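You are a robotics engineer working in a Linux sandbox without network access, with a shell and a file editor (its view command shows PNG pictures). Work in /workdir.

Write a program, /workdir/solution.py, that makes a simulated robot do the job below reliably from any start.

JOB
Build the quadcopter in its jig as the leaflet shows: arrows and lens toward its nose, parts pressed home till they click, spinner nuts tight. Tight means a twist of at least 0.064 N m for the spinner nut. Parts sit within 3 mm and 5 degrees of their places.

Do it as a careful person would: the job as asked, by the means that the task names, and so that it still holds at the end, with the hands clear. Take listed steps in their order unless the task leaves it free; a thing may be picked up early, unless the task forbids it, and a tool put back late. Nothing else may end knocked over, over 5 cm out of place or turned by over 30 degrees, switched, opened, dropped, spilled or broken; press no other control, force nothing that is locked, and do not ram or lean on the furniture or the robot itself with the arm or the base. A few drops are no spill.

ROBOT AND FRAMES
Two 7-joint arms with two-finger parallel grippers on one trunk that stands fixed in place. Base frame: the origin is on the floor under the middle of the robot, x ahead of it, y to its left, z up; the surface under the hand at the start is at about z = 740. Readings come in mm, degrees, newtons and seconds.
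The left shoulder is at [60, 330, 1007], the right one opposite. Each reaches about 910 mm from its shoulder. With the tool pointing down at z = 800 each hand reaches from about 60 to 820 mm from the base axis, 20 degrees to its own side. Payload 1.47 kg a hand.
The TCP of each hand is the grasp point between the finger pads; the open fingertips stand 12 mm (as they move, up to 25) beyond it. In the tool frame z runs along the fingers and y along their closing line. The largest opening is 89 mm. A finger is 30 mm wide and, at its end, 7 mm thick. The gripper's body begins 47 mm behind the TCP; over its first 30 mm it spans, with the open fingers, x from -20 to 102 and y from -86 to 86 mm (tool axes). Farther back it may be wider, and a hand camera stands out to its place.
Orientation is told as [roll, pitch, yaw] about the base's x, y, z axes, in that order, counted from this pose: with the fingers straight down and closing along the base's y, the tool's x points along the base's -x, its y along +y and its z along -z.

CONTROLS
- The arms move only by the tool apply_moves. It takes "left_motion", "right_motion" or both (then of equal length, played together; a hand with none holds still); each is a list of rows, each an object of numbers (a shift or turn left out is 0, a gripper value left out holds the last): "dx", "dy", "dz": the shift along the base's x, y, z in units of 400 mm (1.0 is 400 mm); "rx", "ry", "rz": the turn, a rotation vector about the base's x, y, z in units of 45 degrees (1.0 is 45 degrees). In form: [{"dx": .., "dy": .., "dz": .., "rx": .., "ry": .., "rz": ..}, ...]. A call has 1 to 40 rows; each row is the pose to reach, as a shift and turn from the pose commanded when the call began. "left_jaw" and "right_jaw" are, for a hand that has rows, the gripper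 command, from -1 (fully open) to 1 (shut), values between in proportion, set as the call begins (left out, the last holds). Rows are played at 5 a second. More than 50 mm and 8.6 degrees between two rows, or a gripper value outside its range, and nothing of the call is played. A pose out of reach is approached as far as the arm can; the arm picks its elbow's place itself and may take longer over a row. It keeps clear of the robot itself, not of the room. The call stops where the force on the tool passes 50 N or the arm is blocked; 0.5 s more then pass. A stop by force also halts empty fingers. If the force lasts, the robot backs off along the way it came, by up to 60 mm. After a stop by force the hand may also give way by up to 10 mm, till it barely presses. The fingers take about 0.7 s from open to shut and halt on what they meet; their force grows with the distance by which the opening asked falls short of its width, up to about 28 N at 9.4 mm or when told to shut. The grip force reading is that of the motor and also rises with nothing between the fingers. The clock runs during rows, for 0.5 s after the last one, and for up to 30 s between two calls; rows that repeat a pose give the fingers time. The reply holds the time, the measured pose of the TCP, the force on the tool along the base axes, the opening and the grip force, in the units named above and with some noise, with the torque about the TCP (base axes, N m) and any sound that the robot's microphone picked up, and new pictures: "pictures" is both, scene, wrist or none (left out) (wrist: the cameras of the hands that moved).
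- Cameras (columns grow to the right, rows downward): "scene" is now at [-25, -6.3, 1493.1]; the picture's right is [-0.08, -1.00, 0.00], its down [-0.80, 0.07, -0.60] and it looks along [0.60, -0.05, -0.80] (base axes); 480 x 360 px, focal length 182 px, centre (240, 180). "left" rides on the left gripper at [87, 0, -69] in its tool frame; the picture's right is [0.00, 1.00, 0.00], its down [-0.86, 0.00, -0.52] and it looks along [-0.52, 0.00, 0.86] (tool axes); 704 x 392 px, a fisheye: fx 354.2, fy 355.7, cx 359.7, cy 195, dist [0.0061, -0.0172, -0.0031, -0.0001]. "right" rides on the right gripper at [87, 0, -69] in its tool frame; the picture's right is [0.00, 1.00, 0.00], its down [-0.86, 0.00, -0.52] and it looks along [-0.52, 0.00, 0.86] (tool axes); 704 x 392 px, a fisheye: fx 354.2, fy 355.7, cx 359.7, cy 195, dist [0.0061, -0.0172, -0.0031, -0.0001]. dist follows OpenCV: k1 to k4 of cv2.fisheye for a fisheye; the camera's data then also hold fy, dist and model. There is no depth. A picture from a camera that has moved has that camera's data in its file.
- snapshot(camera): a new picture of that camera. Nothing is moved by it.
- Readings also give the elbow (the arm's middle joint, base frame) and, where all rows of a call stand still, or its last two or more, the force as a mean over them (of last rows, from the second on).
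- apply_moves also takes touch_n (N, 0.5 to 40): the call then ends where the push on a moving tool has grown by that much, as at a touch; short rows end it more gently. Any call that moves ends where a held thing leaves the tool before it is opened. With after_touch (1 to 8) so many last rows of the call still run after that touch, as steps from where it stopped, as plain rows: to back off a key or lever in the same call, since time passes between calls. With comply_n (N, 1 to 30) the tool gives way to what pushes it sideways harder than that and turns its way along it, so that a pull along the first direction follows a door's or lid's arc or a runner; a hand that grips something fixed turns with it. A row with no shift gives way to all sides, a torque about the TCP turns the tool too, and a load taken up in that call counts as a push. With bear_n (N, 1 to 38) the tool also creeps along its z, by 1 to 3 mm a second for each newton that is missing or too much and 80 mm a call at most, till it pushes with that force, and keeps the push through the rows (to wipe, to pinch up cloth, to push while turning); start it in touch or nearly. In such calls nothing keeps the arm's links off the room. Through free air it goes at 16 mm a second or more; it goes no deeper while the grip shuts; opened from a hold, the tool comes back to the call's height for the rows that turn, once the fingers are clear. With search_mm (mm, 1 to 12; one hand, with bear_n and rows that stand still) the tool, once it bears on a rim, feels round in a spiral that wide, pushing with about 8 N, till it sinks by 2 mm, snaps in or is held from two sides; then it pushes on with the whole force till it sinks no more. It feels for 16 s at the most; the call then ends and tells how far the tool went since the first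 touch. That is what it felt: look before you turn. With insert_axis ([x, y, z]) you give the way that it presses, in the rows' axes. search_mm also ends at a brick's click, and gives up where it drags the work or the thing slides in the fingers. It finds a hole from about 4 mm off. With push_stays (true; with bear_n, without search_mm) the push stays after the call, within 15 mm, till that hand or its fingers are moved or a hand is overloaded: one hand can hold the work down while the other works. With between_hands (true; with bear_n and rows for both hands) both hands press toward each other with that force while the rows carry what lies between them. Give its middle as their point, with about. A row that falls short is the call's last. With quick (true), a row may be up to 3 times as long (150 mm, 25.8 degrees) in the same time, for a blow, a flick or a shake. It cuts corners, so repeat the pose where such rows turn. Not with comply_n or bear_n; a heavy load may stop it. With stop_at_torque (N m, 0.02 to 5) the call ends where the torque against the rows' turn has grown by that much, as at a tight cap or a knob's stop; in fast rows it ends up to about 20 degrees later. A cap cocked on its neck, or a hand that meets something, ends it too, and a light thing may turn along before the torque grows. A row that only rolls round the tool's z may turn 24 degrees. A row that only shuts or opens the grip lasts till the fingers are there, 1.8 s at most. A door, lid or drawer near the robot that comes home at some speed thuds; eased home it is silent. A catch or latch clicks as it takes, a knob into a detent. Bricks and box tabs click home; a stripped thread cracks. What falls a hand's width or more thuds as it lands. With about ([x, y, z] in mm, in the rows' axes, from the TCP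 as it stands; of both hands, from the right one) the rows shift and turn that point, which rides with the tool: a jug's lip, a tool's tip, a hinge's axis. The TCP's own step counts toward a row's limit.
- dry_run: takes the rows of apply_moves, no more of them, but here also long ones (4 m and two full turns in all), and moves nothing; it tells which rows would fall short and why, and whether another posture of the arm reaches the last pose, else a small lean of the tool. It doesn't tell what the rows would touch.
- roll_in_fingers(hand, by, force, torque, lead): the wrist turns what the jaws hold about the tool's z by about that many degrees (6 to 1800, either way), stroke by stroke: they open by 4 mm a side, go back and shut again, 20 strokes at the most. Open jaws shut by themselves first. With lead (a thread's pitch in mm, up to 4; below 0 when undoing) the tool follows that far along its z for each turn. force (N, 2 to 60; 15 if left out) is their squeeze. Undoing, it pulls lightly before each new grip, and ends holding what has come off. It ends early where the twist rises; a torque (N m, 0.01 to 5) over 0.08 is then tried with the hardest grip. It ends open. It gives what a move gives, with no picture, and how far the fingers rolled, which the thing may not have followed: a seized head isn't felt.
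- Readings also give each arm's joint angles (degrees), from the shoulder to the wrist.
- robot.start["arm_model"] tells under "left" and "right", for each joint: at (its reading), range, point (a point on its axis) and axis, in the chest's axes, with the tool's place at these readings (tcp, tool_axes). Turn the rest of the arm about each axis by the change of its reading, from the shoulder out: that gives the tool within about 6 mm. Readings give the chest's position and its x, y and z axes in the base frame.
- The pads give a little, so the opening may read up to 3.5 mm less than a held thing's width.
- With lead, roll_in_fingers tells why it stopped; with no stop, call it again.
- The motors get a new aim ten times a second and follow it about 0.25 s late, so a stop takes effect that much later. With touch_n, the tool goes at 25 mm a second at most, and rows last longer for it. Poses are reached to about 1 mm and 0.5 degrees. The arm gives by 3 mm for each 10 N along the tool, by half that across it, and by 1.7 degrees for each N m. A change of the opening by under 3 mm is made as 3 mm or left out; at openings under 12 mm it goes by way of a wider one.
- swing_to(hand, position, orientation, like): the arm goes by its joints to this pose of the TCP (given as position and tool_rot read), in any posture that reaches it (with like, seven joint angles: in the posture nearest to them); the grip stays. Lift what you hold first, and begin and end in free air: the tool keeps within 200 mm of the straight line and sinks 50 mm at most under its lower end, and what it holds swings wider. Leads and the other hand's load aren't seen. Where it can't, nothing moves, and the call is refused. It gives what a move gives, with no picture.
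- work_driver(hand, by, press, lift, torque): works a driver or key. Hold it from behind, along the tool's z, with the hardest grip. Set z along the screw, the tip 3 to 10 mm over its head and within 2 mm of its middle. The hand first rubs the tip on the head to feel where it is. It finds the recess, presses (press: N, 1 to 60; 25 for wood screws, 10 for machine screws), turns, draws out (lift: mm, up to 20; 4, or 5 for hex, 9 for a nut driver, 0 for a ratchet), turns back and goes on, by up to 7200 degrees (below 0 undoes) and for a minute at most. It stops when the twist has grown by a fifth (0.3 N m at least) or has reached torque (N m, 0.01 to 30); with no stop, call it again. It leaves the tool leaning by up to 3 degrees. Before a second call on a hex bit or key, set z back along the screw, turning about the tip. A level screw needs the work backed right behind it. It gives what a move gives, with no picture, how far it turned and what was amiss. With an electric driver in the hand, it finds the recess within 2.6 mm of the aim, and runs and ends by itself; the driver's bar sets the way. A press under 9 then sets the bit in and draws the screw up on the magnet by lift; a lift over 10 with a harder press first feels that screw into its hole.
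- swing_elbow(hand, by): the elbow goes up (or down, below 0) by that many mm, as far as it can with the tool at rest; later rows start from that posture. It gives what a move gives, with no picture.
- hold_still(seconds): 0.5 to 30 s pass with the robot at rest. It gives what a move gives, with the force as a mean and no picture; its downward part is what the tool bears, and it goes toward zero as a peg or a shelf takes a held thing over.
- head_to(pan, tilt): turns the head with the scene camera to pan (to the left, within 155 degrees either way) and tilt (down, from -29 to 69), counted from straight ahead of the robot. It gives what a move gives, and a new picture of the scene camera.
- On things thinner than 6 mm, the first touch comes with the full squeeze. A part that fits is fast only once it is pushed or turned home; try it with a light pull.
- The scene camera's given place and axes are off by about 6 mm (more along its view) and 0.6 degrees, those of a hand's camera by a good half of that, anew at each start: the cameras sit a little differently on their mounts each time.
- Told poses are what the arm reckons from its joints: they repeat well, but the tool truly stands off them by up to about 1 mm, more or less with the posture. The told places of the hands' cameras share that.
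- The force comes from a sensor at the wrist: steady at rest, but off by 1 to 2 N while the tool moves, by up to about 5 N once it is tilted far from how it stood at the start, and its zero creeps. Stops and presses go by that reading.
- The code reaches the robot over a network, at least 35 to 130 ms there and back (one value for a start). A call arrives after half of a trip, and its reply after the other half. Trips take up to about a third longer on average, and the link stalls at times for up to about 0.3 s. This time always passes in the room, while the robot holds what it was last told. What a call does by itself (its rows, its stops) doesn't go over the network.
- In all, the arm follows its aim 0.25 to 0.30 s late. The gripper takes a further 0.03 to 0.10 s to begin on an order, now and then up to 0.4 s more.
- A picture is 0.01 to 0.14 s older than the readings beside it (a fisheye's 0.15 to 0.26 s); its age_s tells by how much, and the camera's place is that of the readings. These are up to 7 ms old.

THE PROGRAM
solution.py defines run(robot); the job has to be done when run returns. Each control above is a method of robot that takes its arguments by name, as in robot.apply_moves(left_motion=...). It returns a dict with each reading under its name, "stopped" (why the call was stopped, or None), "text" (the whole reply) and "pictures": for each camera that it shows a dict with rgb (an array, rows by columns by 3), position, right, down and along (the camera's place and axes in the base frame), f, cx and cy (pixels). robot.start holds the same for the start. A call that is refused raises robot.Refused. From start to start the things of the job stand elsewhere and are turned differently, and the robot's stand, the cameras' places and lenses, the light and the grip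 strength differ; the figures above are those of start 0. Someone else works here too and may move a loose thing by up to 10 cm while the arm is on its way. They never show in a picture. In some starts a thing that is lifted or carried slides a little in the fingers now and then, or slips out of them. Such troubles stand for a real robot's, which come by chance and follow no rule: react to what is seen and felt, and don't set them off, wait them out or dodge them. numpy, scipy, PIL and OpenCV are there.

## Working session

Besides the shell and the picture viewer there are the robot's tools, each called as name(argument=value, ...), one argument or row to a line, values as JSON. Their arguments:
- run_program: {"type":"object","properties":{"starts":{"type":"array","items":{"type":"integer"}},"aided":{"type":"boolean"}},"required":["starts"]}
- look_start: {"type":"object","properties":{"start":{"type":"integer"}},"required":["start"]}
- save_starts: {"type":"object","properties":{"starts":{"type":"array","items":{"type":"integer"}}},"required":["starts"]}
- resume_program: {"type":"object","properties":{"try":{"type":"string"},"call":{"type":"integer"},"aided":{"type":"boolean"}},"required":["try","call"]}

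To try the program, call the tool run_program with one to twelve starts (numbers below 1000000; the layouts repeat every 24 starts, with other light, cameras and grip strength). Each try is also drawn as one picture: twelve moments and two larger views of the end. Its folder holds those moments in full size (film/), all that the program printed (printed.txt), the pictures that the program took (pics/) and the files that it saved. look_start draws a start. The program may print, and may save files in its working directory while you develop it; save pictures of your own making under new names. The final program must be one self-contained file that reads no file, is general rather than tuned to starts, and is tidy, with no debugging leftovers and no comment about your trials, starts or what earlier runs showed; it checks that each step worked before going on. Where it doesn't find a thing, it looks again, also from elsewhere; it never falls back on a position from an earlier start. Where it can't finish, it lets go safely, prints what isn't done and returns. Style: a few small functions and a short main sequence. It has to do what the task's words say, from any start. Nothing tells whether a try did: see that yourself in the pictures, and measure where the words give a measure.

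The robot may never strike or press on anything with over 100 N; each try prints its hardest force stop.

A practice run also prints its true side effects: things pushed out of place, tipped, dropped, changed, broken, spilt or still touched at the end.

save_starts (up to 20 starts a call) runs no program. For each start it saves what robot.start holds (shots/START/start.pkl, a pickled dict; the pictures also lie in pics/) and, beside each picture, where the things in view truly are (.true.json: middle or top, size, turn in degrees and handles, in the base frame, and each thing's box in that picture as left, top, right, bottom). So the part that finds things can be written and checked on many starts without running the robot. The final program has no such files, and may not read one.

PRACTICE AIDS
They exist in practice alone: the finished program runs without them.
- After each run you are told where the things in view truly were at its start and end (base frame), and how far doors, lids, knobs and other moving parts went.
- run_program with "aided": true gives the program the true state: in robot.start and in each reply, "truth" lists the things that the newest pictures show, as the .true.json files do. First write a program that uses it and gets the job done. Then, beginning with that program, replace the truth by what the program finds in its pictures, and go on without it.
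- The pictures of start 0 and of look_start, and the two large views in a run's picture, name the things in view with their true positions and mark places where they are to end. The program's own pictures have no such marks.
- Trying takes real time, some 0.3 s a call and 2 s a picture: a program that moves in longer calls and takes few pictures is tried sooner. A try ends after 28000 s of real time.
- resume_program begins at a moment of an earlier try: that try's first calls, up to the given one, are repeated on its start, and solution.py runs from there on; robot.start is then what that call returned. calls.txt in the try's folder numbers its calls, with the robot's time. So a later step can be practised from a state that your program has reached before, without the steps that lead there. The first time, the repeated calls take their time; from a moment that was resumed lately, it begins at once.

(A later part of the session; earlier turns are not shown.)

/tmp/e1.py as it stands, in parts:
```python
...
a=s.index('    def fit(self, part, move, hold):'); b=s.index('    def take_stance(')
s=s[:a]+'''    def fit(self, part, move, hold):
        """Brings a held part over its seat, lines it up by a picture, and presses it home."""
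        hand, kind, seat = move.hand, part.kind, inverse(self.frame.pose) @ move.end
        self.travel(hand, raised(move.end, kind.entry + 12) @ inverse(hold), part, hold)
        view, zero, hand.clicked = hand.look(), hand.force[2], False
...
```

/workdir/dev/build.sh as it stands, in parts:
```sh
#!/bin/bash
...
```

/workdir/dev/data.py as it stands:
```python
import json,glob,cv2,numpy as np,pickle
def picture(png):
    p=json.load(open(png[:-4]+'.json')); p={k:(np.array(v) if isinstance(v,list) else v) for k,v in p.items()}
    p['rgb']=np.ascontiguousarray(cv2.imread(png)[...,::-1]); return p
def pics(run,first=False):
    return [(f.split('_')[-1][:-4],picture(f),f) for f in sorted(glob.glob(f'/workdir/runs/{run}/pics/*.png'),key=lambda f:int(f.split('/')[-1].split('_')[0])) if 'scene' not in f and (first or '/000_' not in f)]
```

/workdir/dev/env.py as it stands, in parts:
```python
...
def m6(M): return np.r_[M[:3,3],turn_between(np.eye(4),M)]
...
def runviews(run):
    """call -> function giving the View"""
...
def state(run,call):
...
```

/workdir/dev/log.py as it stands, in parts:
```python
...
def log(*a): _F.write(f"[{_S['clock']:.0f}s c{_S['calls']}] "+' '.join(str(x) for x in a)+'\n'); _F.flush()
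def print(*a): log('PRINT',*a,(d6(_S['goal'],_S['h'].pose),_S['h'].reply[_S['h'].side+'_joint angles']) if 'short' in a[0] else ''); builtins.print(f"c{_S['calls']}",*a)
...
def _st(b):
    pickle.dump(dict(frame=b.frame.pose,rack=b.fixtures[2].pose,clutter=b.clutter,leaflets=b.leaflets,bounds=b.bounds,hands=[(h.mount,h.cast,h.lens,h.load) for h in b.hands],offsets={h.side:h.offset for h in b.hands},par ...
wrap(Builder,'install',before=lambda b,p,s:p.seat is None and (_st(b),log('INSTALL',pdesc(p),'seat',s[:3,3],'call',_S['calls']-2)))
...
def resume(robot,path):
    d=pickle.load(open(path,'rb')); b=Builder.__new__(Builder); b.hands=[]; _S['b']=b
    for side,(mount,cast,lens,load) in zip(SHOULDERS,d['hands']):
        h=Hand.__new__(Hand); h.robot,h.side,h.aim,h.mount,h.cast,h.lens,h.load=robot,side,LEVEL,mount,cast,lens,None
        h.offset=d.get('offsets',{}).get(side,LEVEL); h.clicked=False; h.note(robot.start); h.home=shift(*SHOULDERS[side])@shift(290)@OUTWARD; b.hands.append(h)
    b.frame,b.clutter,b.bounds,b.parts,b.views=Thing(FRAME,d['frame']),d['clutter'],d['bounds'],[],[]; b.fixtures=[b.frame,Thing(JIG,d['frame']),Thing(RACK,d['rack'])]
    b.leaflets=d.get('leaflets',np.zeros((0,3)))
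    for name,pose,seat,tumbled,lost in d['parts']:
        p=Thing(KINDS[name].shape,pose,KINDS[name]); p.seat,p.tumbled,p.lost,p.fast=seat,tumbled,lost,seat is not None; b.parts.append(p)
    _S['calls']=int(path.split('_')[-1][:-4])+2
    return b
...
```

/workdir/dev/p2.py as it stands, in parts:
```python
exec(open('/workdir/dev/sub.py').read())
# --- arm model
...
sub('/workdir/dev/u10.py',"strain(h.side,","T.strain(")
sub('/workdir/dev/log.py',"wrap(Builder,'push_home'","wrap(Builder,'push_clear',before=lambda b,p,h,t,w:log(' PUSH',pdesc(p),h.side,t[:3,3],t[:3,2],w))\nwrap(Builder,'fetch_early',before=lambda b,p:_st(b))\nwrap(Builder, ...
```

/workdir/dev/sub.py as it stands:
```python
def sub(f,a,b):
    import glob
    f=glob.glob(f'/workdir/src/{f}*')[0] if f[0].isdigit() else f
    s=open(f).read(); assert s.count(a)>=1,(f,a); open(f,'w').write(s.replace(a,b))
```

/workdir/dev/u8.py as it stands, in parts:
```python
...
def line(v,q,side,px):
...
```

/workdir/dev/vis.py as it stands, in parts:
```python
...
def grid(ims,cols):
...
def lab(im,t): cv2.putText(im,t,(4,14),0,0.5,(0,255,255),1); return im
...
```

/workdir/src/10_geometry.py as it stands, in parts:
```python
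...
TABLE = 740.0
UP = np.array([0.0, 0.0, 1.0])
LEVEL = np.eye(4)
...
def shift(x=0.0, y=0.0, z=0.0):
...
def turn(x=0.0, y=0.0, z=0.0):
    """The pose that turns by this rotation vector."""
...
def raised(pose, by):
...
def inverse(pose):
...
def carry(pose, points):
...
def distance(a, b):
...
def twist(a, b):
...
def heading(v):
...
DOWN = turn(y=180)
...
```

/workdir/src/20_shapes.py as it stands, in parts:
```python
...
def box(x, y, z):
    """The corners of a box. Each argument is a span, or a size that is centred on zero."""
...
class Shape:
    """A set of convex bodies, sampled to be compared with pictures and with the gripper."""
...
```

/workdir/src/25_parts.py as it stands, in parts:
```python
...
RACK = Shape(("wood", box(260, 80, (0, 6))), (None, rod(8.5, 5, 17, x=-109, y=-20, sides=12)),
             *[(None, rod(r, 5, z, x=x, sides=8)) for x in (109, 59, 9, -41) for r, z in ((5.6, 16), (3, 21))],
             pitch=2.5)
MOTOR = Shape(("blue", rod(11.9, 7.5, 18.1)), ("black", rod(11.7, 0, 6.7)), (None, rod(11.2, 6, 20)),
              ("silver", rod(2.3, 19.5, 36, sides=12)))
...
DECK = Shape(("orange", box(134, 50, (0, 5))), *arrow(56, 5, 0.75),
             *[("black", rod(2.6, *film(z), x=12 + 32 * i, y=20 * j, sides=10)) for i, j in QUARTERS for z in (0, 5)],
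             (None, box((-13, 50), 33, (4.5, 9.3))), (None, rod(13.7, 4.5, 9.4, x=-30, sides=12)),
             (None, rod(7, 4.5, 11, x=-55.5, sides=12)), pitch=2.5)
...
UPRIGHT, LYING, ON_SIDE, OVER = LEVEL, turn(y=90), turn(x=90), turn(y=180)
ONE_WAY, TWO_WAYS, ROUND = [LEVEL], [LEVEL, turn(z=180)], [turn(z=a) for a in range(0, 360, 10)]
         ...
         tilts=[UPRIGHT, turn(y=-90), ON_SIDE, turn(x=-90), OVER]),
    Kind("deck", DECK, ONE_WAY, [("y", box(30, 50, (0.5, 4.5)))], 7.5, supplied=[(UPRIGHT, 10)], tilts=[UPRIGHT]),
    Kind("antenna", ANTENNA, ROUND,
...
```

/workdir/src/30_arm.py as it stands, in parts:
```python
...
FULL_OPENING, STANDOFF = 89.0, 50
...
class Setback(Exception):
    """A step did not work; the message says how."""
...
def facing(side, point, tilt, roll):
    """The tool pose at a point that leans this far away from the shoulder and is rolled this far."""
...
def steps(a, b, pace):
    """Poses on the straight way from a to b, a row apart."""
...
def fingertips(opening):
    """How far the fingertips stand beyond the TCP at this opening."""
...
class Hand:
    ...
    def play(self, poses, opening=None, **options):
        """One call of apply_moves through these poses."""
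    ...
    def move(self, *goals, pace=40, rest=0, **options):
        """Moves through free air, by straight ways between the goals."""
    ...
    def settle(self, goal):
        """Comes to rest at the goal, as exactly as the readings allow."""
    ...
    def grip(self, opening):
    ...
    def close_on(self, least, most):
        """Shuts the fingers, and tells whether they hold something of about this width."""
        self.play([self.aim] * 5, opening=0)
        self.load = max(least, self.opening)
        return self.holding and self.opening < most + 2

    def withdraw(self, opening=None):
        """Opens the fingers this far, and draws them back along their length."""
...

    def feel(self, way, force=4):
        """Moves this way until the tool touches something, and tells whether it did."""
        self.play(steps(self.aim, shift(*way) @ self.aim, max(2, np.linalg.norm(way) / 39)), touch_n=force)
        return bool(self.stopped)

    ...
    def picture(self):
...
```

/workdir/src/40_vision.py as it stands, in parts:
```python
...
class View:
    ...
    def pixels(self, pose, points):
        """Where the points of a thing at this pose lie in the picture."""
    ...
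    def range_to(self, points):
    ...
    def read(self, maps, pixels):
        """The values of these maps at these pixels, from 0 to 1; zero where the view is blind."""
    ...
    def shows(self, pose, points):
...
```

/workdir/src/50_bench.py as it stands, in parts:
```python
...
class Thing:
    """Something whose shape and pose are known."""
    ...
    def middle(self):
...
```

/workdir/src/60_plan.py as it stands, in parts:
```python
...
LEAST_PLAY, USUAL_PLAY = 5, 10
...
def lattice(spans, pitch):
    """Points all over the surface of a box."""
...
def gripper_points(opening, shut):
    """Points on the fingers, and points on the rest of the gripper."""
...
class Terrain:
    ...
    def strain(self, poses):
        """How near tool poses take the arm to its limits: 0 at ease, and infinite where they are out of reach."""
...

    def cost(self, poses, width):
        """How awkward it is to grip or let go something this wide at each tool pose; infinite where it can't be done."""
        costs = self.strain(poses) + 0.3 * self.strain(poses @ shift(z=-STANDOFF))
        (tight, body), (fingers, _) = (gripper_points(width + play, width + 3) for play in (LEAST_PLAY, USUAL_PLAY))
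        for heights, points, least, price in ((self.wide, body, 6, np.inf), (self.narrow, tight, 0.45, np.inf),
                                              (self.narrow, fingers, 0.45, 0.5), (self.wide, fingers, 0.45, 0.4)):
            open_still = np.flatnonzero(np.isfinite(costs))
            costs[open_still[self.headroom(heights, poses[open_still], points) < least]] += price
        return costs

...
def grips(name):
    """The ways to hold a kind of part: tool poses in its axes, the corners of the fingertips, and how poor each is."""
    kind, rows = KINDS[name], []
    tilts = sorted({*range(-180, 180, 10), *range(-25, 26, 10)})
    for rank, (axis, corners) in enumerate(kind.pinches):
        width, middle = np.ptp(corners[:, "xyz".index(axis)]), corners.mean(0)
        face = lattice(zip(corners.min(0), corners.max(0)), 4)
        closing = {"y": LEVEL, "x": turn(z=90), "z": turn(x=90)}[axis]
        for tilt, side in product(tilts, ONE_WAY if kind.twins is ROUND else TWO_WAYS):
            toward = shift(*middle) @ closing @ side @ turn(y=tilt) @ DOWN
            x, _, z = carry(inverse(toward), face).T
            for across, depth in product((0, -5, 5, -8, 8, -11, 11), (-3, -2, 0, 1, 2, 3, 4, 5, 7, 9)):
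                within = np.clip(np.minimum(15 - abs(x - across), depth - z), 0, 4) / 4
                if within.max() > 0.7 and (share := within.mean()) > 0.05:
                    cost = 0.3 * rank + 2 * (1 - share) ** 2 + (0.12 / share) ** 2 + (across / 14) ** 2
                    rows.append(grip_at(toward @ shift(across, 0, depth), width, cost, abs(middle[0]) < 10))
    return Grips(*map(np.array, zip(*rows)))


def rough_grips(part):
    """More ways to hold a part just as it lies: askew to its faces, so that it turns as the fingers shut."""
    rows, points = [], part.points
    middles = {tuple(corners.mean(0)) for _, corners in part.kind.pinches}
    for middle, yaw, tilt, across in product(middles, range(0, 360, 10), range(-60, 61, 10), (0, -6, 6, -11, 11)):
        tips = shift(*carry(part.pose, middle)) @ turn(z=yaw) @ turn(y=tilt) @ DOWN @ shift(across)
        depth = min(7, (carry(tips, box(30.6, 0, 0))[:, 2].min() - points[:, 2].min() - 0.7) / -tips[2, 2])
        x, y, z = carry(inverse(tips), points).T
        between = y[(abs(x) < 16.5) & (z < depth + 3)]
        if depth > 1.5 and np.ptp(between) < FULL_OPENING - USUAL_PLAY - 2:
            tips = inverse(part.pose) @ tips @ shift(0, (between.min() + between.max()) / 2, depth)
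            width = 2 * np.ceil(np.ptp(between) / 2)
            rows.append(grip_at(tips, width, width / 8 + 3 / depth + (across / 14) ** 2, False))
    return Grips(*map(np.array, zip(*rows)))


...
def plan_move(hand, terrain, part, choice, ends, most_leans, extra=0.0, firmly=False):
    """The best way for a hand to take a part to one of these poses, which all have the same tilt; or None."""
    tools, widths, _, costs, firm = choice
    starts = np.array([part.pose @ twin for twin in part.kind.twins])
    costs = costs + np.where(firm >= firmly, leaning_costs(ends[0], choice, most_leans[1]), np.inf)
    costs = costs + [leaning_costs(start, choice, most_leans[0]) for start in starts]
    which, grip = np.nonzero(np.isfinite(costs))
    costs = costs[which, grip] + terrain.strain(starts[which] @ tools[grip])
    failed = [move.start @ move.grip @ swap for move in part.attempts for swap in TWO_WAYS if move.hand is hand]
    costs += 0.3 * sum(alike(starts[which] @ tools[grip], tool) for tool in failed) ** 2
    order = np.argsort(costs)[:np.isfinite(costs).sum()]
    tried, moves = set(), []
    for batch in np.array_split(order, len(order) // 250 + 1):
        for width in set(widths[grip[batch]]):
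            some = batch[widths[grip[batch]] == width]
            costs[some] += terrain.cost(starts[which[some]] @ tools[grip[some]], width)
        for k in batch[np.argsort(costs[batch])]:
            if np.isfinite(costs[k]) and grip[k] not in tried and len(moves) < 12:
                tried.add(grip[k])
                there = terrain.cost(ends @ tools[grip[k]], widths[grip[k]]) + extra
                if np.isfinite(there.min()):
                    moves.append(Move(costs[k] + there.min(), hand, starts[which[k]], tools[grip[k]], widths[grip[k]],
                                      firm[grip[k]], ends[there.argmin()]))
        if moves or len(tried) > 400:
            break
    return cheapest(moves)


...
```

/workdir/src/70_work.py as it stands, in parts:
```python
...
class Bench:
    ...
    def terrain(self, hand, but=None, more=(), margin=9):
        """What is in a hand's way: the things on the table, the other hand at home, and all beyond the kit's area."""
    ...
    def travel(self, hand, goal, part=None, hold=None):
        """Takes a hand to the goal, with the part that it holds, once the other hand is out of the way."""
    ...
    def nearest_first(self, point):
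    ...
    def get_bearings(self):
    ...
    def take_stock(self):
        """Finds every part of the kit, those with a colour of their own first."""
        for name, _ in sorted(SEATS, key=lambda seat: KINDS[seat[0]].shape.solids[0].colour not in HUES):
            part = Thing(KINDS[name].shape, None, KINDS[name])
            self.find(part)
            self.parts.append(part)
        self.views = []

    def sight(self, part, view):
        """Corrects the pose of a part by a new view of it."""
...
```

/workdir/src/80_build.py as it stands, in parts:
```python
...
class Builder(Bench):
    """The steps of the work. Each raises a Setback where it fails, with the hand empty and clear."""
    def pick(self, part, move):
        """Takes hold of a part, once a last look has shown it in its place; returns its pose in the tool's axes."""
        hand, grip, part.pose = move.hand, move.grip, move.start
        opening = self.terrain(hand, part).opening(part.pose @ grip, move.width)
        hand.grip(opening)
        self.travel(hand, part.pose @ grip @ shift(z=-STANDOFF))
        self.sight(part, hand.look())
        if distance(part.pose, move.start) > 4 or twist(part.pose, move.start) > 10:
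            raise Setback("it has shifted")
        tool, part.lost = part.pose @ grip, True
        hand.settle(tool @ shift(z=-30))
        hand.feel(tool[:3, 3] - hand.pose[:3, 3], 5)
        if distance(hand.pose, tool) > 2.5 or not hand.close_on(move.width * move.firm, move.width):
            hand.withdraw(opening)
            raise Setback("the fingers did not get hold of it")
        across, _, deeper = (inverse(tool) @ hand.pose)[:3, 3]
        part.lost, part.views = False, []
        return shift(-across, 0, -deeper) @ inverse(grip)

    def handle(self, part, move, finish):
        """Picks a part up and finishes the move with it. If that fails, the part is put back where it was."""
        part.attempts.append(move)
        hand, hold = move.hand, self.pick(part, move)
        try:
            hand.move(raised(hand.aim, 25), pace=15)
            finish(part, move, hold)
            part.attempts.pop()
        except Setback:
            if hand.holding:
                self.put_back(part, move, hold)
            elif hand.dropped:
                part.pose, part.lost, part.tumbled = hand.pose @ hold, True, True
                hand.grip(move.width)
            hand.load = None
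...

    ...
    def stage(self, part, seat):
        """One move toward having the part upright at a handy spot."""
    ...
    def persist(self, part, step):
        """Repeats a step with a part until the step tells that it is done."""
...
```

```bash
cd /workdir; rm -f v/a.png; cat > dev/q12.py <<'E'
exec(open('/workdir/dev/env.py').read())
ims=[]
for run in ['046_start98','046_start80','046_start97']:
    b=state(run,0+min(int(f.split('_')[-1][:-4]) for f in glob.glob(f'/workdir/runs/{run}/state_*'))); d=[p for p in b.parts if p.kind.name=='deck'][0].pose
    print(run,m6(inverse(b.frame.pose)@d))
    R=runviews(run); V=[R[c]() for c in R if c>520]
    V=sorted([v for v in V if v.shows(d,box(120,50,0)).all()],key=lambda v:v.range_to(d[:3,3]))[:2]
    for v in V:
        X,Y=np.meshgrid(np.arange(-80,80,.33),np.arange(-45,45,.33)); px=v.pixels(d,np.dstack([X,Y,0*X])).astype('f')
        im=cv2.remap(np.ascontiguousarray(v.picture['rgb'][...,::-1]),px,None,cv2.INTER_CUBIC)
        for k in range(-80,81,10): cv2.line(im,(int((k+80)/.33),0),(int((k+80)/.33),12 if k else 272),(255,0,0),1)
        for k in range(-40,41,10): cv2.line(im,(0,int((k+45)/.33)),(12 if k else 484,int((k+45)/.33)),(255,0,0),1)
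        ims.append(lab(im,f'{run} {v.range_to(d[:3,3]):.0f}'))
cv2.imwrite('v/a.png',grid(ims,3))
E
python dev/q12.py
```

```text
046_start98 [  48.85 -169.9    10.2    -0.      0.     -0.05]
046_start80 [  48.61 -169.39   10.2     0.      0.      3.92]
046_start97 [  48.71 -170.09   10.19    0.      0.      0.16]
```

View /workdir/v/a.png

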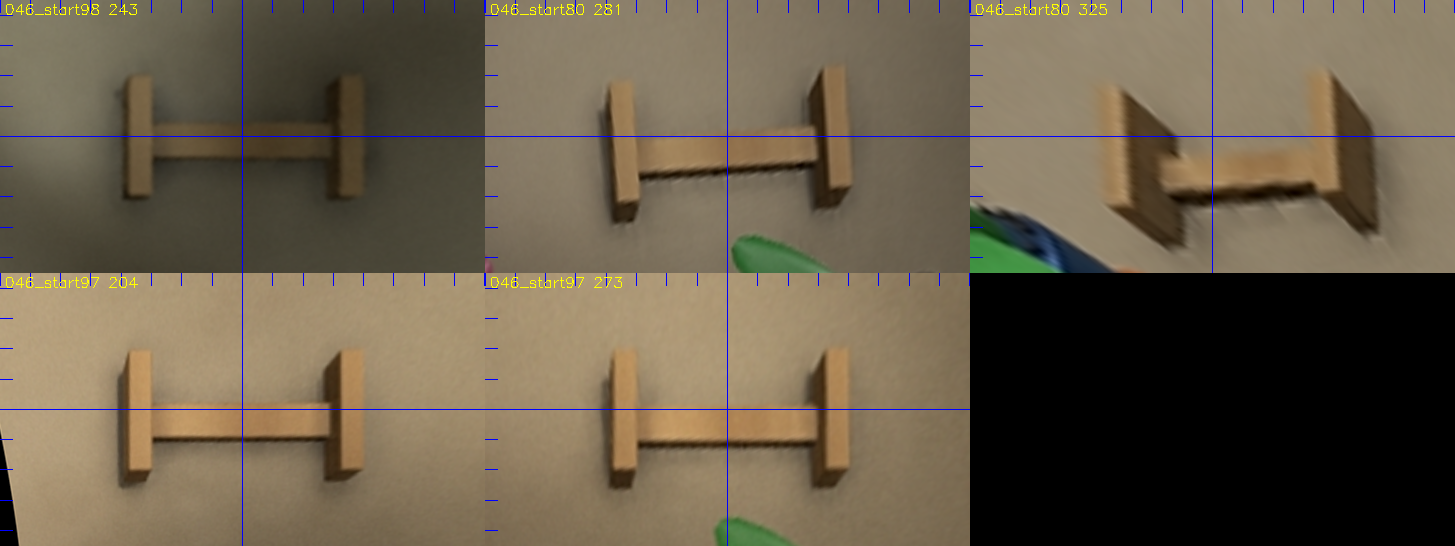

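```bash
cd /workdir; cat > dev/x1.py <<'E'
def run(robot):
    try: trial(robot)
    except Exception: log(traceback.format_exc()); builtins.print(traceback.format_exc()[-200:])
def trial(robot):
    b=Builder(robot); b.get_bearings(); b.take_stock()
    part=min([p for p in b.parts if 'propeller' in p.kind.name],key=lambda p:p.middle[0]-5*p.middle[2])
    while part.middle[2]>747.5 or part.lost: b.persist(part,lambda:(b.stage(part,LEVEL),True)[1])
    hand=b.nearest_first(part.middle)[0]; spot=part.middle*(1,1,0); sign=-1 if 'pink' in part.kind.name else 1
    home=facing(hand.side,spot+(0,0,740+fingertips(13)),0,0)
    hand.grip(23); b.travel(hand,raised(home,70))
    def truth():
        hand.picture(); T=[t for t in hand.reply['truth'] if part.kind.name in t['name']]
        return min(T,key=lambda t:np.linalg.norm(t['centre'][:2]-spot[:2]))
    res=collections.defaultdict(list); z0=None; rng=np.random.default_rng(1)
    for k in range(DEPTHS[0]):
        t=truth()
        if t['centre'][2]>765:
            log('WEDGE',t); res[last][-1]='W'
            for how in range(4):
                if how==0: hand.play([hand.aim]*5,opening=0); hand.grip(60)
                if how==1: a=hand.aim; hand.play([raised(a,60),a,a,raised(a,60),a,a],quick=True)
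                if how==2: a=hand.aim; hand.play([a]*5,opening=0); hand.feel(-90*UP,10); hand.move(shift(y=30)@hand.aim); hand.grip(60); hand.move(a)
                if how==3:
                    a=hand.aim; hand.move(a@turn(y=-45 if (inverse(a)@shift(*t['centre']))[0,3]<0 else 45)@LEVEL); hand.feel(-110*UP,15); hand.move(a)
                t=truth(); log('  try',how,t['centre'],t['tilt'])
                if t['centre'][2]<765: break
            else: break
            hand.grip(23)
        pose=shift(*t['centre'][:2],740)@turn(z=t['yaw']+YAW); side=45<t['tilt']<135
        d=DEPTHS[1+k%(len(DEPTHS)-1)]; xc=rng.choice([24,29,32])
        tools=[pose@tw@shift(xc,0,0)@sw@DOWN@shift(z=-fingertips(13)) for tw in TWO_WAYS for sw in TWO_WAYS]
        tool=min(tools,key=lambda T:twist(T,home)+20*(carry(inverse(T),pose[:3,3])[0]<0))
        hand.move(raised(tool,25)); hand.settle(raised(tool,12))
        if z0 is None or k%20==0:
            hand.feel(-16*UP,3); hand.play([hand.aim]*3); z0=hand.pose[2,3]-tool[2,3]; log('z0',z0,hand.force); hand.settle(raised(tool,12))
        hand.settle(raised(tool,z0+(4 if side else max(d,0.3))))
        if d<=0 and not side: hand.move(raised(hand.aim,-1),rest=1)
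        dz=hand.pose[2,3]-tool[2,3]-z0
        hand.play([hand.aim]*5,opening=0); op=hand.opening; last='side' if side else d; res[last].append(op)
        log('trial',k,last,xc,round(dz,1),op,hand.force)
        hold=inverse(hand.pose)@pose; back=shift(*spot)@shift(z=740)@turn(z=heading(home[:3,0])+(0 if hold[0,0]>0 else 180))
        hand.move(raised(hand.aim,20),raised(back@turn(x=-sign*42)@inverse(hold),15))
        hand.grip(23); hand.move(hand.aim@shift(z=-30),raised(home,70))
    for d,v in res.items(): builtins.print(d,len(v),'W',v.count('W'),'low',sum(x!='W' and x<0.4 for x in v),'wide',sum(x!='W' and x>3 for x in v))
import collections
DEPTHS=(75,0,1,1.6,2.2,2.8); YAW=0
E
grep -h "sight.*propeller" runs/046_start79/log.txt | head -2; python - <<'E'
exec(open('/workdir/dev/env.py').read())
b=state('046_start79',300)
for p in b.parts:
    if 'prop' in p.kind.name: print(p.middle,heading(p.pose[:3,0]))
E
dev/build.sh dev/log.py dev/x1.py
```

```text
[954s c495]   sight [0.2 0.4 0.  0.  0.  0. ] 0.80 pink propeller@[696.1 -74.5 750.2] tilt0 truth[696. -75. 750.] yaw-79.0 tilt0
[993s c518]   sight [-0.1  0.2 -0.  -0.   0.  -0.1] 0.70 pink propeller@[390.3  43.2 746.5] tilt90 truth[390.  43. 747.] yaw142.0 tilt91
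[ 745.28 -107.15  750.2 ] 85.9987428261678
[ 665.3  -106.01  750.2 ] 64.44685306085624
[ 566.47 -102.06  750.2 ] 68.54596093876955
[695.89 -74.86 750.2 ] 101.17321975438536
1976 /workdir/solution.py
```

run_program(
  starts=[79,83,95],
  aided=true,
)

```text
start 79: the program ran to its end; ended at 1564 s after 1023 calls; force stops 1, the hardest at 50 N; side effects: quad prop0 is still touched; picture: runs/047_start79/film.png
truly, at the start (base frame, mm): green propeller middle [566.0, -102.0, 750.0], turned -111.0 degrees; pink propeller middle [745.0, -107.0, 750.0], turned -94.0 degrees; green propeller middle [665.0, -106.0, 750.0], turned -115.0 degrees; pink propeller middle [696.0, -75.0, 750.0], turned -79.0 degrees; speed controller middle [523.0, 147.0, 744.0], turned -114.0 degrees; brushless motor middle [748.0, -228.0, 752.0], turned -168.0 degrees; spinner nut middle [482.0, -228.0, 748.0], turned -88.0 degrees; brushless motor middle [592.0, -179.0, 752.0], turned 99.0 degrees; spinner nut middle [518.0, 32.0, 748.0], turned 24.0 degrees; brushless motor middle [594.0, -242.0, 752.0], turned -34.0 degrees; spinner nut middle [725.0, -348.0, 748.0], turned 8.0 degrees; brushless motor middle [673.0, -256.0, 752.0], turned -28.0 degrees; spinner nut middle [374.0, -79.0, 748.0], turned -120.0 degrees; flight controller middle [743.0, 282.0, 744.0], turned -16.0 degrees; nose camera middle [677.0, 362.0, 750.0], turned 45.0 degrees; radio receiver middle [784.0, 116.0, 749.0], turned 77.0 degrees
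truly, at the end (base frame, mm): green propeller middle [412.0, 80.0, 747.0], turned -31.0 degrees; pink propeller middle [745.0, -107.0, 750.0], turned -94.0 degrees; green propeller middle [665.0, -106.0, 750.0], turned -115.0 degrees; pink propeller middle [696.0, -75.0, 750.0], turned -79.0 degrees; speed controller middle [523.0, 147.0, 744.0], turned -114.0 degrees; spinner nut middle [482.0, -228.0, 748.0], turned -88.0 degrees; brushless motor middle [592.0, -179.0, 752.0], turned 99.0 degrees; spinner nut middle [518.0, 32.0, 748.0], turned 24.0 degrees; brushless motor middle [594.0, -242.0, 752.0], turned -34.0 degrees; brushless motor middle [673.0, -256.0, 752.0], turned -28.0 degrees; spinner nut middle [374.0, -79.0, 748.0], turned -120.0 degrees; top deck middle [616.0, 290.0, 755.0], turned -90.0 degrees; drone battery middle [540.0, 401.0, 751.0], turned 56.0 degrees; video antenna middle [546.0, 78.0, 747.0], turned -56.0 degrees; quadcopter frame middle [665.0, 120.0, 775.0], turned -90.0 degrees; button module middle [580.0, 452.0, 753.0], turned -90.0 degrees
ath>.Setback: the left arm was stopped: stopped in row 2 (left hand): the force on the tool passed its limit at 50 N (the readings are from after the stop); the commanded pose is now the measured one

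start 83: the program ran to its end; ended at 1572 s after 1098 calls; force stops 0; side effects: none; picture: runs/047_start83/film.png
truly, at the start (base frame, mm): green propeller middle [510.0, -185.0, 760.0], turned -94.0 degrees; pink propeller middle [628.0, -185.0, 753.0], turned -79.0 degrees; green propeller middle [550.0, -192.0, 750.0], turned -84.0 degrees; pink propeller middle [669.0, -165.0, 750.0], turned -74.0 degrees; speed controller middle [535.0, 284.0, 744.0], turned 173.0 degrees; brushless motor middle [583.0, -317.0, 752.0], turned -89.0 degrees; spinner nut middle [652.0, -331.0, 748.0], turned 45.0 degrees; brushless motor middle [645.0, -394.0, 752.0], turned 119.0 degrees; spinner nut middle [633.0, -280.0, 748.0], turned -138.0 degrees; brushless motor middle [738.0, -349.0, 752.0], turned -17.0 degrees; spinner nut middle [486.0, 77.0, 748.0], turned -110.0 degrees; brushless motor middle [895.0, -279.0, 752.0], turned 173.0 degrees; spinner nut middle [452.0, -89.0, 748.0], turned 6.0 degrees; flight controller middle [653.0, 287.0, 744.0], turned -106.0 degrees; nose camera middle [736.0, 117.0, 750.0], turned -11.0 degrees; radio receiver middle [735.0, 202.0, 749.0], turned 141.0 degrees
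truly, at the end (base frame, mm): green propeller middle [390.0, 21.0, 747.0], turned -44.0 degrees; pink propeller middle [628.0, -185.0, 753.0], turned -79.0 degrees; green propeller middle [550.0, -192.0, 750.0], turned -84.0 degrees; pink propeller middle [669.0, -165.0, 750.0], turned -74.0 degrees; speed controller middle [535.0, 284.0, 744.0], turned 173.0 degrees; brushless motor middle [583.0, -317.0, 752.0], turned -89.0 degrees; spinner nut middle [652.0, -331.0, 748.0], turned 45.0 degrees; brushless motor middle [645.0, -394.0, 752.0], turned 119.0 degrees; spinner nut middle [633.0, -280.0, 748.0], turned -138.0 degrees; spinner nut middle [486.0, 77.0, 748.0], turned -110.0 degrees; spinner nut middle [452.0, -89.0, 748.0], turned 6.0 degrees; flight controller middle [653.0, 287.0, 744.0], turned -106.0 degrees; top deck middle [566.0, 190.0, 755.0], turned -90.0 degrees; drone battery middle [441.0, 248.0, 751.0], turned 115.0 degrees; navigation puck middle [356.0, -225.0, 748.0], turned -178.0 degrees; quadcopter frame middle [615.0, 20.0, 775.0], turned -90.0 degrees
0 8 W 0 low 0 wide 0
1 7 W 0 low 0 wide 0
side 39 W 0 low 0 wide 0
2.8 10 W 0 low 0 wide 0
2.2 6 W 0 low 0 wide 0
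1.6 5 W 0 low 0 wide 0

start 95: the program ran to its end; ended at 368 s after 159 calls; force stops 1, the hardest at 50 N; side effects: quad prop0 is still touched; picture: runs/047_start95/film.png
truly, at the start (base frame, mm): green propeller middle [524.0, -139.0, 750.0], turned -87.0 degrees; pink propeller middle [622.0, -126.0, 750.0], turned -85.0 degrees; green propeller middle [571.0, -140.0, 750.0], turned -109.0 degrees; pink propeller middle [693.0, -129.0, 750.0], turned -59.0 degrees; speed controller middle [746.0, 98.0, 744.0], turned -17.0 degrees; brushless motor middle [414.0, 36.0, 752.0], turned -127.0 degrees; spinner nut middle [485.0, -17.0, 748.0], turned 49.0 degrees; brushless motor middle [447.0, -341.0, 752.0], turned -35.0 degrees; spinner nut middle [702.0, -262.0, 748.0], turned 141.0 degrees; brushless motor middle [641.0, -342.0, 752.0], turned 37.0 degrees; spinner nut middle [475.0, -163.0, 748.0], turned 167.0 degrees; brushless motor middle [506.0, -310.0, 752.0], turned 49.0 degrees; spinner nut middle [610.0, -251.0, 748.0], turned 69.0 degrees; flight controller middle [466.0, 133.0, 744.0], turned -53.0 degrees; nose camera middle [487.0, 383.0, 750.0], turned 179.0 degrees; radio receiver middle [673.0, 412.0, 749.0], turned 51.0 degrees
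truly, at the end (base frame, mm): green propeller middle [378.0, -99.0, 749.0], turned 31.0 degrees; green propeller middle [571.0, -140.0, 750.0], turned -109.0 degrees; speed controller middle [746.0, 98.0, 744.0], turned -17.0 degrees; brushless motor middle [414.0, 36.0, 752.0], turned -127.0 degrees; spinner nut middle [485.0, -17.0, 748.0], turned 49.0 degrees; brushless motor middle [447.0, -341.0, 752.0], turned -35.0 degrees; spinner nut middle [476.0, -163.0, 748.0], turned 172.0 degrees; brushless motor middle [506.0, -310.0, 752.0], turned 49.0 degrees; flight controller middle [466.0, 133.0, 744.0], turned -53.0 degrees; top deck middle [566.0, 240.0, 755.0], turned -90.0 degrees; drone battery middle [399.0, 315.0, 751.0], turned 176.0 degrees; navigation puck middle [532.0, -232.0, 748.0], turned -99.0 degrees; quadcopter frame middle [615.0, 70.0, 775.0], turned -90.0 degrees
h>.Setback: the right arm was stopped: stopped in row 2 (right hand): the force on the tool passed its limit at 50 N (the readings are from after the stop); the commanded pose is now the measured one
```

```bash
cd /workdir; for s in 79 83; do grep "trial\|WEDGE\|try\|z0" runs/047_start$s/log.txt | grep -v side | awk '{ $1="";$2="";$3=""; printf "%s |",$0 }' | tr -s ' ' | cut -c1-2300; echo; done; grep -v "examine\|sight" runs/047_start79/log.txt | tail -22 | head -10 | cut -c1-150;  grep -v "examine\|sight" runs/047_start95/log.txt | tail -22 | head -12| cut -c1-150
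```

```text
 -0.04315243958967585 [-0.1 0. 0.4] | 2 1.6 32 1.2 1.1 [-0.5 1.6 10.1] | 4 2.8 24 2.9 1.9 [-1.1 2.1 7.4] | 5 0 24 0.1 1.1 [-1.1 1.2 9.1] | 6 1 32 0.9 1.1 [-0.1 1.1 5.8] | 7 1.6 32 1.2 1.1 [-1.1 3. 11. ] | 10 0 32 0.1 1.1 [0.6 2.2 9.5] | 11 1 29 1.2 2.7 [-0.5 3.1 11.3] | 13 2.2 32 2.0 1.9 [-0.4 2. 10.4] | 14 2.8 24 2.7 2.3 [-1. 0.7 8.5] | 15 0 29 -0.1 1.1 [-0.2 1.9 8.4] | 17 1.6 29 1.6 1.9 [ 0.8 4.1 11.5] | 19 2.8 24 2.9 2.3 [-1. 1.5 9.1] | -0.1431524395896986 [ 0. -0.5 0.3] | 21 1 32 0.8 1.1 [ 0.5 3.4 11.7] | 23 2.2 29 2.5 2.3 [ 0. 3.3 11.1] | 26 1 29 1.1 1.1 [ 0. 2. 11.1] | 30 0 24 0.2 1.1 [-0.3 1.8 9.7] | 32 1.6 32 2.2 1.1 [0.6 2. 8.1] | 33 2.2 24 1.9 2.7 [-0.7 2.5 10.9] | 34 2.8 29 2.9 1.9 [-0.8 1.3 9.6] | 37 1.6 24 1.8 2.7 [-1.7 1.8 10.7] | -0.04315243958967585 [-0.7 -0.5 1.2] | 41 1 32 0.8 1.1 [ 1.9 2.3 10. ] | 45 0 29 0.0 1.5 [ 0.1 5.1 15.6] | 49 2.8 32 3.5 2.3 [-1.1 1.9 10.1] | 51 1 32 1.2 1.1 [ 0. 2.4 11.4] | 52 1.6 24 2.3 2.3 [-1.3 0.9 11. ] | 55 0 24 0.0 1.1 [-0.1 1. 9.6] | 56 1 32 1.1 1.1 [ 1. -1. 4.2] | 57 1.6 24 1.3 2.3 [-0.7 4.7 13.5] | 58 2.2 24 1.4 1.5 [ 1.6 2.9 11.7] | -0.04315243958967585 [ 0.3 -1.4 1.6] | 61 1 29 1.2 1.1 [ 0.3 1.5 10.5] | 62 1.6 24 1.4 2.3 [-1.5 0.4 11.5] | 64 2.8 29 2.8 1.9 [ 0.1 1.5 10.3] | 65 0 29 0.2 1.1 [ 0.5 -1. 5.5] | 67 1.6 32 1.4 1.1 [0.4 0. 8.1] | 68 2.2 29 2.0 2.3 [ 0.7 2.2 10.1] | | 1972, in trial |

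 -0.24315243958972133 [0. 0.4 0.3] | 0 0 29 0.1 1.2 [0. 1.4 6.5] | 1 1 29 0.9 1.2 [0.2 3.1 8.7] | 5 0 24 0.1 1.2 [0. 0.3 4.6] | 9 2.8 24 2.9 2.1 [-0.9 2.2 8.2] | 14 2.8 24 3.0 2.1 [-1.7 2.7 8.5] | 15 0 29 0.1 1.2 [-0.2 1.7 7.6] | -0.04315243958967585 [-0.4 -0.2 0.2] | 20 0 32 -0.2 1.2 [-0.3 0.6 -0.2] | 23 2.2 29 2.5 2.3 [-0.5 2.8 9. ] | 28 2.2 24 2.4 2.1 [-1.1 2.6 7.4] | 29 2.8 24 2.6 2.1 [0.8 3.8 9.7] | 32 1.6 32 2.2 2.1 [-0.5 4.7 9.9] | 33 2.2 24 2.3 2.3 [-0.5 3.1 8.1] | 34 2.8 29 2.6 2.1 [-0.2 3.2 9.4] | 36 1 32 1.3 1.2 [-0.8 2.9 10.9] | 39 2.8 24 3.5 1.6 [-1. 2.3 6.4] | -0.24315243958972133 [-1. 0.6 -0.1] | 40 0 24 0.0 1.2 [-1.4 1.5 1.5] | 41 1 32 0.5 1.2 [ 0.7 4.8 10.7] | 43 2.2 24 2.1 2.3 [-1. 3.7 9.5] | 44 2.8 29 3.0 2.1 [-1.3 3.8 8. ] | 45 0 29 -0.1 1.2 [-0.3 1.4 4.3] | 47 1.6 32 1.9 2.3 [-0.5 4.5 10.4] | 48 2.2 32 2.6 2.3 [-2. 4.4 9.6] | 50 0 24 0.1 1.2 [-1.1 1.5 3.3] | 51 1 32 1.1 2.3 [-2. 3.9 12. ] | 54 2.8 32 2.6 2.1 [-1.1 3.2 8.3] | 55 0 24 0.0 1.2 [-0.9 1.8 3.9] | 57 1.6 24 1.3 1.6 [0.6 2.3 7.7] | 59 2.8 32 2.7 1.2 [-0.4 4.3 11.2] | -0.5431524395896759 [-0.7 1. 0.5] | 61 1 29 1.2 1.2 [ 1.3 4.4 10.3] | 64 2.8 29 2.9 2.3 [-0.9 2.9 8.9] | 66 1 29 0.3 1.2 [-0.8 1. 0. ] | 67 1.6 32 2.0 1.2 [ 0.3 4.4 11. ] | 68 2.2 29 1.0 1.2 [-0.3 2.3 5.4] | 69 2.8 29 2.5 2.1 [-0.3 4.2 9.7] | 71 1 32 1.8 2.8 [-0.7 6.1 12.3] | 72 1.6 29 1.3 1.6 [ 1.8 5.8 12.5] |

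[1457s c946] trial 62 1.6 24 1.4 2.3 [-1.5  0.4 11.5]
[1476s c960] trial 63 side 24 4.0 1.5 [ 0.3 -1.4  0.7]
[1495s c974] trial 64 2.8 29 2.8 1.9 [ 0.1  1.5 10.3]
[1511s c986] trial 65 0 29 0.2 1.1 [ 0.5 -1.   5.5]
[1530s c1000] trial 66 side 29 3.8 1.1 [ 0.4 -1.4  2.6]
[1546s c1011] trial 67 1.6 32 1.4 1.1 [0.4 0.  8.1]
[1563s c1024] trial 68 2.2 29 2.0 2.3 [ 0.7  2.2 10.1]
[1564s c1025]   STOP left the force on the tool passed its limit at 50 N (the readings [387.   95.3 773.5] [-1.4 -2.2  4.7] 0.4
[1564s c1025] Traceback (most recent call last):
  File "solution.py", line 1932, in run
[298s c108]   feel True [340.1 -83.7 765.2] F[ 0.3  0.3 -0.3] w22.4
[299s c109] z0 -0.04315243958967585 [0.2 0.2 0. ]
[304s c113] trial 0 side 29 3.8 0.0 [0.1 0.1 0. ]
[324s c127] trial 1 side 29 4.0 1.0 [ 0.4 -0.1  1.5]
[335s c135] trial 2 1.6 32 1.5 1.0 [-3.3  2.2  9.5]
[350s c146] trial 3 2.2 32 2.5 2.1 [-2.5  0.6  8. ]
[367s c160] trial 4 2.8 24 2.6 2.1 [-1.4  0.5  6.8]
[368s c161]   STOP right the force on the tool passed its limit at 50 N (the readings [ 357.6 -111.4  774.2] [-0.3 -0.2  1.9] 0.7
[368s c161] Traceback (most recent call last):
  File "solution.py", line 1932, in run
    try: trial(robot)
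         ~~~~~^^^^^^^
```

```bash
cd /workdir; cat > /tmp/e3.py <<'E'
exec(open('/workdir/dev/sub.py').read())
sub('25','''MOTOR = Shape(''','''STAND = Shape((None, box(70, 13, (0, 3.5))), *[(None, box((x - 4.5, x + 4.5), 43, (0, 10))) for x in (-34, 36)], pitch=2.5)
MOTOR = Shape(''')
sub('25','''7.5, supplied=[(UPRIGHT, 10)], tilts=[UPRIGHT]),''','''7.5,
         supplied=[(UPRIGHT, 10), (UPRIGHT, 0)], tilts=[UPRIGHT]),''')
sub('70','''            self.parts.append(part)
''','''            self.parts.append(part)
            if part.shape is DECK:
                self.fixtures.append(Thing(STAND, raised(part.pose, TABLE - part.pose[2, 3])))
''')
sub('60','''    def cost(self, poses, width):
        """How awkward it is to grip or let go something this wide at each tool pose; infinite where it can't be done."""
        costs = self.strain(poses) + 0.3 * self.strain(poses @ shift(z=-STANDOFF))
        (tight, body), (fingers, _) = (gripper_points(width + play, width + 3) for play in (LEAST_PLAY, USUAL_PLAY))''','''    def cost(self, poses, width, firm=True):
        """How awkward it is to grip or let go something this wide at each tool pose; infinite where it can't be done."""
        costs = self.strain(poses) + 0.3 * self.strain(poses @ shift(z=-STANDOFF))
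        (tight, body), (fingers, _) = (gripper_points(width + play, firm * (width + 3)) for play in (LEAST_PLAY, USUAL_PLAY))''')
sub('60','''        for width in set(widths[grip[batch]]):
            some = batch[widths[grip[batch]] == width]
            costs[some] += terrain.cost(starts[which[some]] @ tools[grip[some]], width)''','''        for width, firmness in set(zip(widths[grip[batch]], firm[grip[batch]])):
            some = batch[(widths[grip[batch]] == width) & (firm[grip[batch]] == firmness)]
            costs[some] += terrain.cost(starts[which[some]] @ tools[grip[some]], width, firmness)''')
sub('60','''        face = lattice(zip(corners.min(0), corners.max(0)), 4)
''','''        face, firm = lattice(zip(corners.min(0), corners.max(0)), 4), abs(middle[0]) < 10
''')
sub('60','''                if within.max() > 0.7 and (share := within.mean()) > 0.05:''','''                if within.max() > 0.7 and (share := within.mean()) > 0.05 and (firm or within.min() > 0.24):''')
sub('60','''width, cost, abs(middle[0]) < 10))''','''width, cost, firm))''')
sub('60','''    middles = {tuple(corners.mean(0)) for _, corners in part.kind.pinches}''','''    middles = {tuple(carry(twin, corners.mean(0)).round()) for _, corners in part.kind.pinches for twin in part.kind.twins}''')
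sub('30','''    def feel(self, way, force=4):
        """Moves this way until the tool touches something, and tells whether it did."""
        self.play(steps(self.aim, shift(*way) @ self.aim, max(2, np.linalg.norm(way) / 39)), touch_n=force)''','''    def feel(self, way, force=4, pace=2):
        """Moves this way until the tool touches something, and tells whether it did."""
        self.play(steps(self.aim, shift(*way) @ self.aim, max(pace, np.linalg.norm(way) / 39)), touch_n=force)''')
sub('30','''        """Shuts the fingers, and tells whether they hold something of about this width."""
        self.play([self.aim] * 5, opening=0)
        self.load = max(least, self.opening)
        return self.holding and self.opening < most + 2''','''        """Shuts the fingers, and tells whether they hold something of about this width that gives way to them."""
        idle = self.force
        self.play([self.aim] * 5, opening=0)
        self.load = max(least, self.opening)
        return self.holding and self.opening < most + 2 and np.hypot(*(self.force - idle)[:2]) < 11''')
sub('80','''        tool, part.lost = part.pose @ grip, True
        hand.settle(tool @ shift(z=-30))
        hand.feel(tool[:3, 3] - hand.pose[:3, 3], 5)
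        if distance(hand.pose, tool) > 2.5 or not hand.close_on(move.width * move.firm, move.width):
            hand.withdraw(opening)
            raise Setback("the fingers did not get hold of it")
        across, _, deeper = (inverse(tool) @ hand.pose)[:3, 3]
        part.lost, part.views = False, []
        return shift(-across, 0, -deeper) @ inverse(grip)
''','''        tool = part.pose @ grip
        hand.settle(tool @ shift(z=-30))
        # What has to turn in the fingers only does so cleanly if they reach right down to the surface under it.
        hand.feel(tool[:3, 3] - hand.pose[:3, 3] - (0 if move.firm else 2) * UP, 5)
        held = distance(hand.pose, tool) < 2.7 and hand.close_on(move.width * move.firm, move.width)
        across, _, deeper = (inverse(tool) @ hand.pose)[:3, 3]
        if not held or hand.feel(25 * UP, 20, pace=5):
            part.lost = part.tumbled = True
            hand.withdraw(opening)
            raise Setback("the fingers did not get hold of it")
        part.views = []
        return shift(-across, 0, -deeper) @ inverse(grip)
''')
sub('80','''            hand.move(raised(hand.aim, 25), pace=15)
            finish(part, move, hold)''','''            finish(part, move, hold)''')
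sub('80','''        """Takes hold of a part, once''','''        """Lifts a part, once''')
sub('/workdir/dev/log.py',"rack=b.fixtures[2].pose,","rack=b.fixtures[2].pose,stand=b.fixtures[3].pose,")
sub('/workdir/dev/log.py',"Thing(RACK,d['rack'])]","Thing(RACK,d['rack']),Thing(STAND,d.get('stand',d['frame']@shift(49,-170)))]")
sub('/workdir/dev/env.py',"Thing(RACK,d['rack'])]","Thing(RACK,d['rack']),Thing(STAND,d.get('stand',d['frame']@shift(49,-170)))]")
E
python /tmp/e3.py; cat dev/w8.py; sed -n 1,200p dev/sim.py
```

```text
import sys; ARG=eval(sys.argv[1])
exec(open('/workdir/dev/env.py').read())
def why(b,part,ch,margin=9,most=65):
    starts=np.array([part.pose@t for t in part.kind.twins])
    for h in b.hands:
        T=b.terrain(h,part,margin=margin); c=np.array([leaning_costs(s,ch,most) for s in starts]); w,g=np.nonzero(np.isfinite(c)); P=starts[w]@ch.tools[g]
        ok=np.isfinite(T.strain(P)); ok2=ok&np.isfinite(T.strain(P@shift(z=-50))); out=f'  {h.side} grips {len(P)} reach {ok.sum()} standoff {ok2.sum()}'
        P,W=P[ok2],ch.widths[g][ok2]
        for wd in sorted(set(W))[:4]:
            fin,body=gripper_points(wd+5,wd+3); Q=P[W==wd]; hb,hf=T.headroom(T.wide,Q,body),T.headroom(T.narrow,Q,fin)
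            out+=f' | w{wd} lean {lean(Q).min():.0f}-{lean(Q).max():.0f} body {(hb>6).sum()} fingers {(hf>.45).sum()} both {((hb>6)&(hf>.45)).sum()}'
        print(out)
ims=[]
for run,c,x,y in ARG:
    b=state(run,c); part=min(b.parts,key=lambda p:np.linalg.norm(p.middle[:2]-(x,y))); print(run,part.kind.name,m6(part.pose),b.frame.pose[:3,3]); why(b,part,grips(part.kind.name)); why(b,part,rough_grips(part),3)
    R=runviews(run); V=[R[k]() for k in R if k<=c+6][-5:]; v=nearest(V,part.middle)[0]
    ims.append(draw(v,[(part.shape,part.pose)],part.middle,400,300,1.3,f'{run} {part.kind.name}'))
    T=b.terrain(b.hands[0],part); i,j=T.cells(part.middle); m=T.narrow[i-150:i+150,j-200:j+200][::-1,::-1]
    im=cv2.applyColorMap(np.clip(np.sqrt(m-TABLE)*18,0,255).astype('u1'),cv2.COLORMAP_TURBO); 
    for p in part.points: im[int(150-p[0]+part.middle[0]),int(200-p[1]+part.middle[1])]=255
    ims.append(cv2.resize(im,(520,390),interpolation=cv2.INTER_NEAREST))
cv2.imwrite('v/a.png',grid(ims,2))
exec(open('/workdir/dev/mc.py').read().split("if __name__")[0])
LOG=[]
def handle(b,part,m,finish):
    part.attempts.append(m); h=m.hand; h.opening=m.width+9; h.aim=h.home; fit=finish.__name__=='fit'
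    try:
        plan_route(h,b.terrain(h),m.start@m.grip@shift(z=-50),np.zeros((0,3)))
        h.opening=m.width; h.aim=raised(m.start@m.grip,25); plan_route(h,b.terrain(h,part),raised(m.end@m.grip,part.kind.entry+12 if fit else 20),carry(inverse(m.grip),part.shape.surface[::4]))
    except Setback: LOG.append('NOROUTE'); raise
    part.attempts.pop(); LOG.append(('.' if fit else '/' if m.firm else '~')+(f'c{m.cost:.0f}' if m.cost>4 else ''))
    if fit: part.pose,part.seat=m.end,inverse(b.frame.pose)@m.end
    else: part.pose,part.tumbled=righted(m.end),True
def push_clear(b,part,hand,tool,way):
    hand.opening=0; hand.aim=hand.home
    try: plan_route(hand,b.terrain(hand),tool@shift(z=-50),np.zeros((0,3)))
    except Setback: LOG.append('NOROUTE'); raise
    LOG.append(f'PUSH{heading(way):.0f}'); part.pose=shift(*0.85*way)@part.pose
def recover(b,part): part.lost=False; LOG.append('LOST')
Builder.handle,Builder.push_clear,Builder.recover=handle,push_clear,recover
import builtins; print=lambda *a,**k: None if str(a[0]).startswith('Trying') else builtins.print(*a,**k)
ATTEMPTS=6
def whole(n):
    b=world(n); LOG.clear(); t0=time.time()
    for part in b.parts:
        with suppress(Setback): b.persist(part,lambda:b.fetch_early(part))
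    for step in LEAFLET:
        LOG.append(' '+step[0][0][:3]+':')
        try: b.build(step)
        except Setback: LOG.append('STUCK')
        except ValueError: LOG.append('missing')
    return f'{n}: '+''.join(LOG)+f' {time.time()-t0:.0f}s'
def trial(a):
    n,k,name,seed=a; b=world(n); rng=np.random.default_rng(seed); spot=b.parts.pop(k).middle; kind=KINDS[name]
    for _ in range(30):
        part=Thing(kind.shape,None,kind); part.pose=turn(z=rng.uniform(0,360))@lying_about(kind.shape,np.zeros(3),kind.supplied[:1])[0]; part.pose=shift(*(spot-part.middle)[:2])@part.pose
        if gap(part.points,np.vstack([b.clutter,*[t.points for t in b.fixtures+b.parts]])).min()>12: break
    else: return None
    b.parts.append(part); seat=next(s for nm,s in SEATS if nm==name); LOG.clear(); p0=part.pose
    try: b.persist(part,lambda:b.install(part,seat)); ok=True
    except Setback: ok=False
    return ok,a,spot.round()[:2],(spot-b.frame.pose[:3,3]).round()[:2],''.join(LOG)
def hard():
    out=[]
    for n in list(range(12))+[k for k in worlds() if k>11]:
        b=world(n)
        for k,p in enumerate(b.parts):
            if p.kind.name[-3:] in('ler','ler') and 'prop' in p.kind.name: continue
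            if min(np.linalg.norm((p.middle-s)[:2]) for s in SHOULDERS.values())>745 or gap(p.points,b.clutter).min()<30: out.append((n,k))
    return out
NAMES_=['motor','speed controller','receiver','camera','antenna','puck','battery','nut']
if __name__=='__main__':
    from multiprocessing import Pool
    with Pool(2) as pool:
        if sys.argv[1]=='whole':
            for r in pool.imap(whole,eval(sys.argv[2])): print(r,flush=True)
        else:
            H=hard(); rng=np.random.default_rng(0); J=eval(sys.argv[2]) if sys.argv[1]=='only' else [(*H[rng.integers(len(H))],NAMES_[i%8],i) for i in range(int(sys.argv[2]))]; R=[r for r in pool.imap(trial,J) if r]
            for r in R:
                if not r[0] or 'PUSH' in r[-1] or 'NOR' in r[-1]: print(*r)
            print(len(H),len(R),sum(r[0] for r in R),[r[1] for r in R if not r[0]])
```

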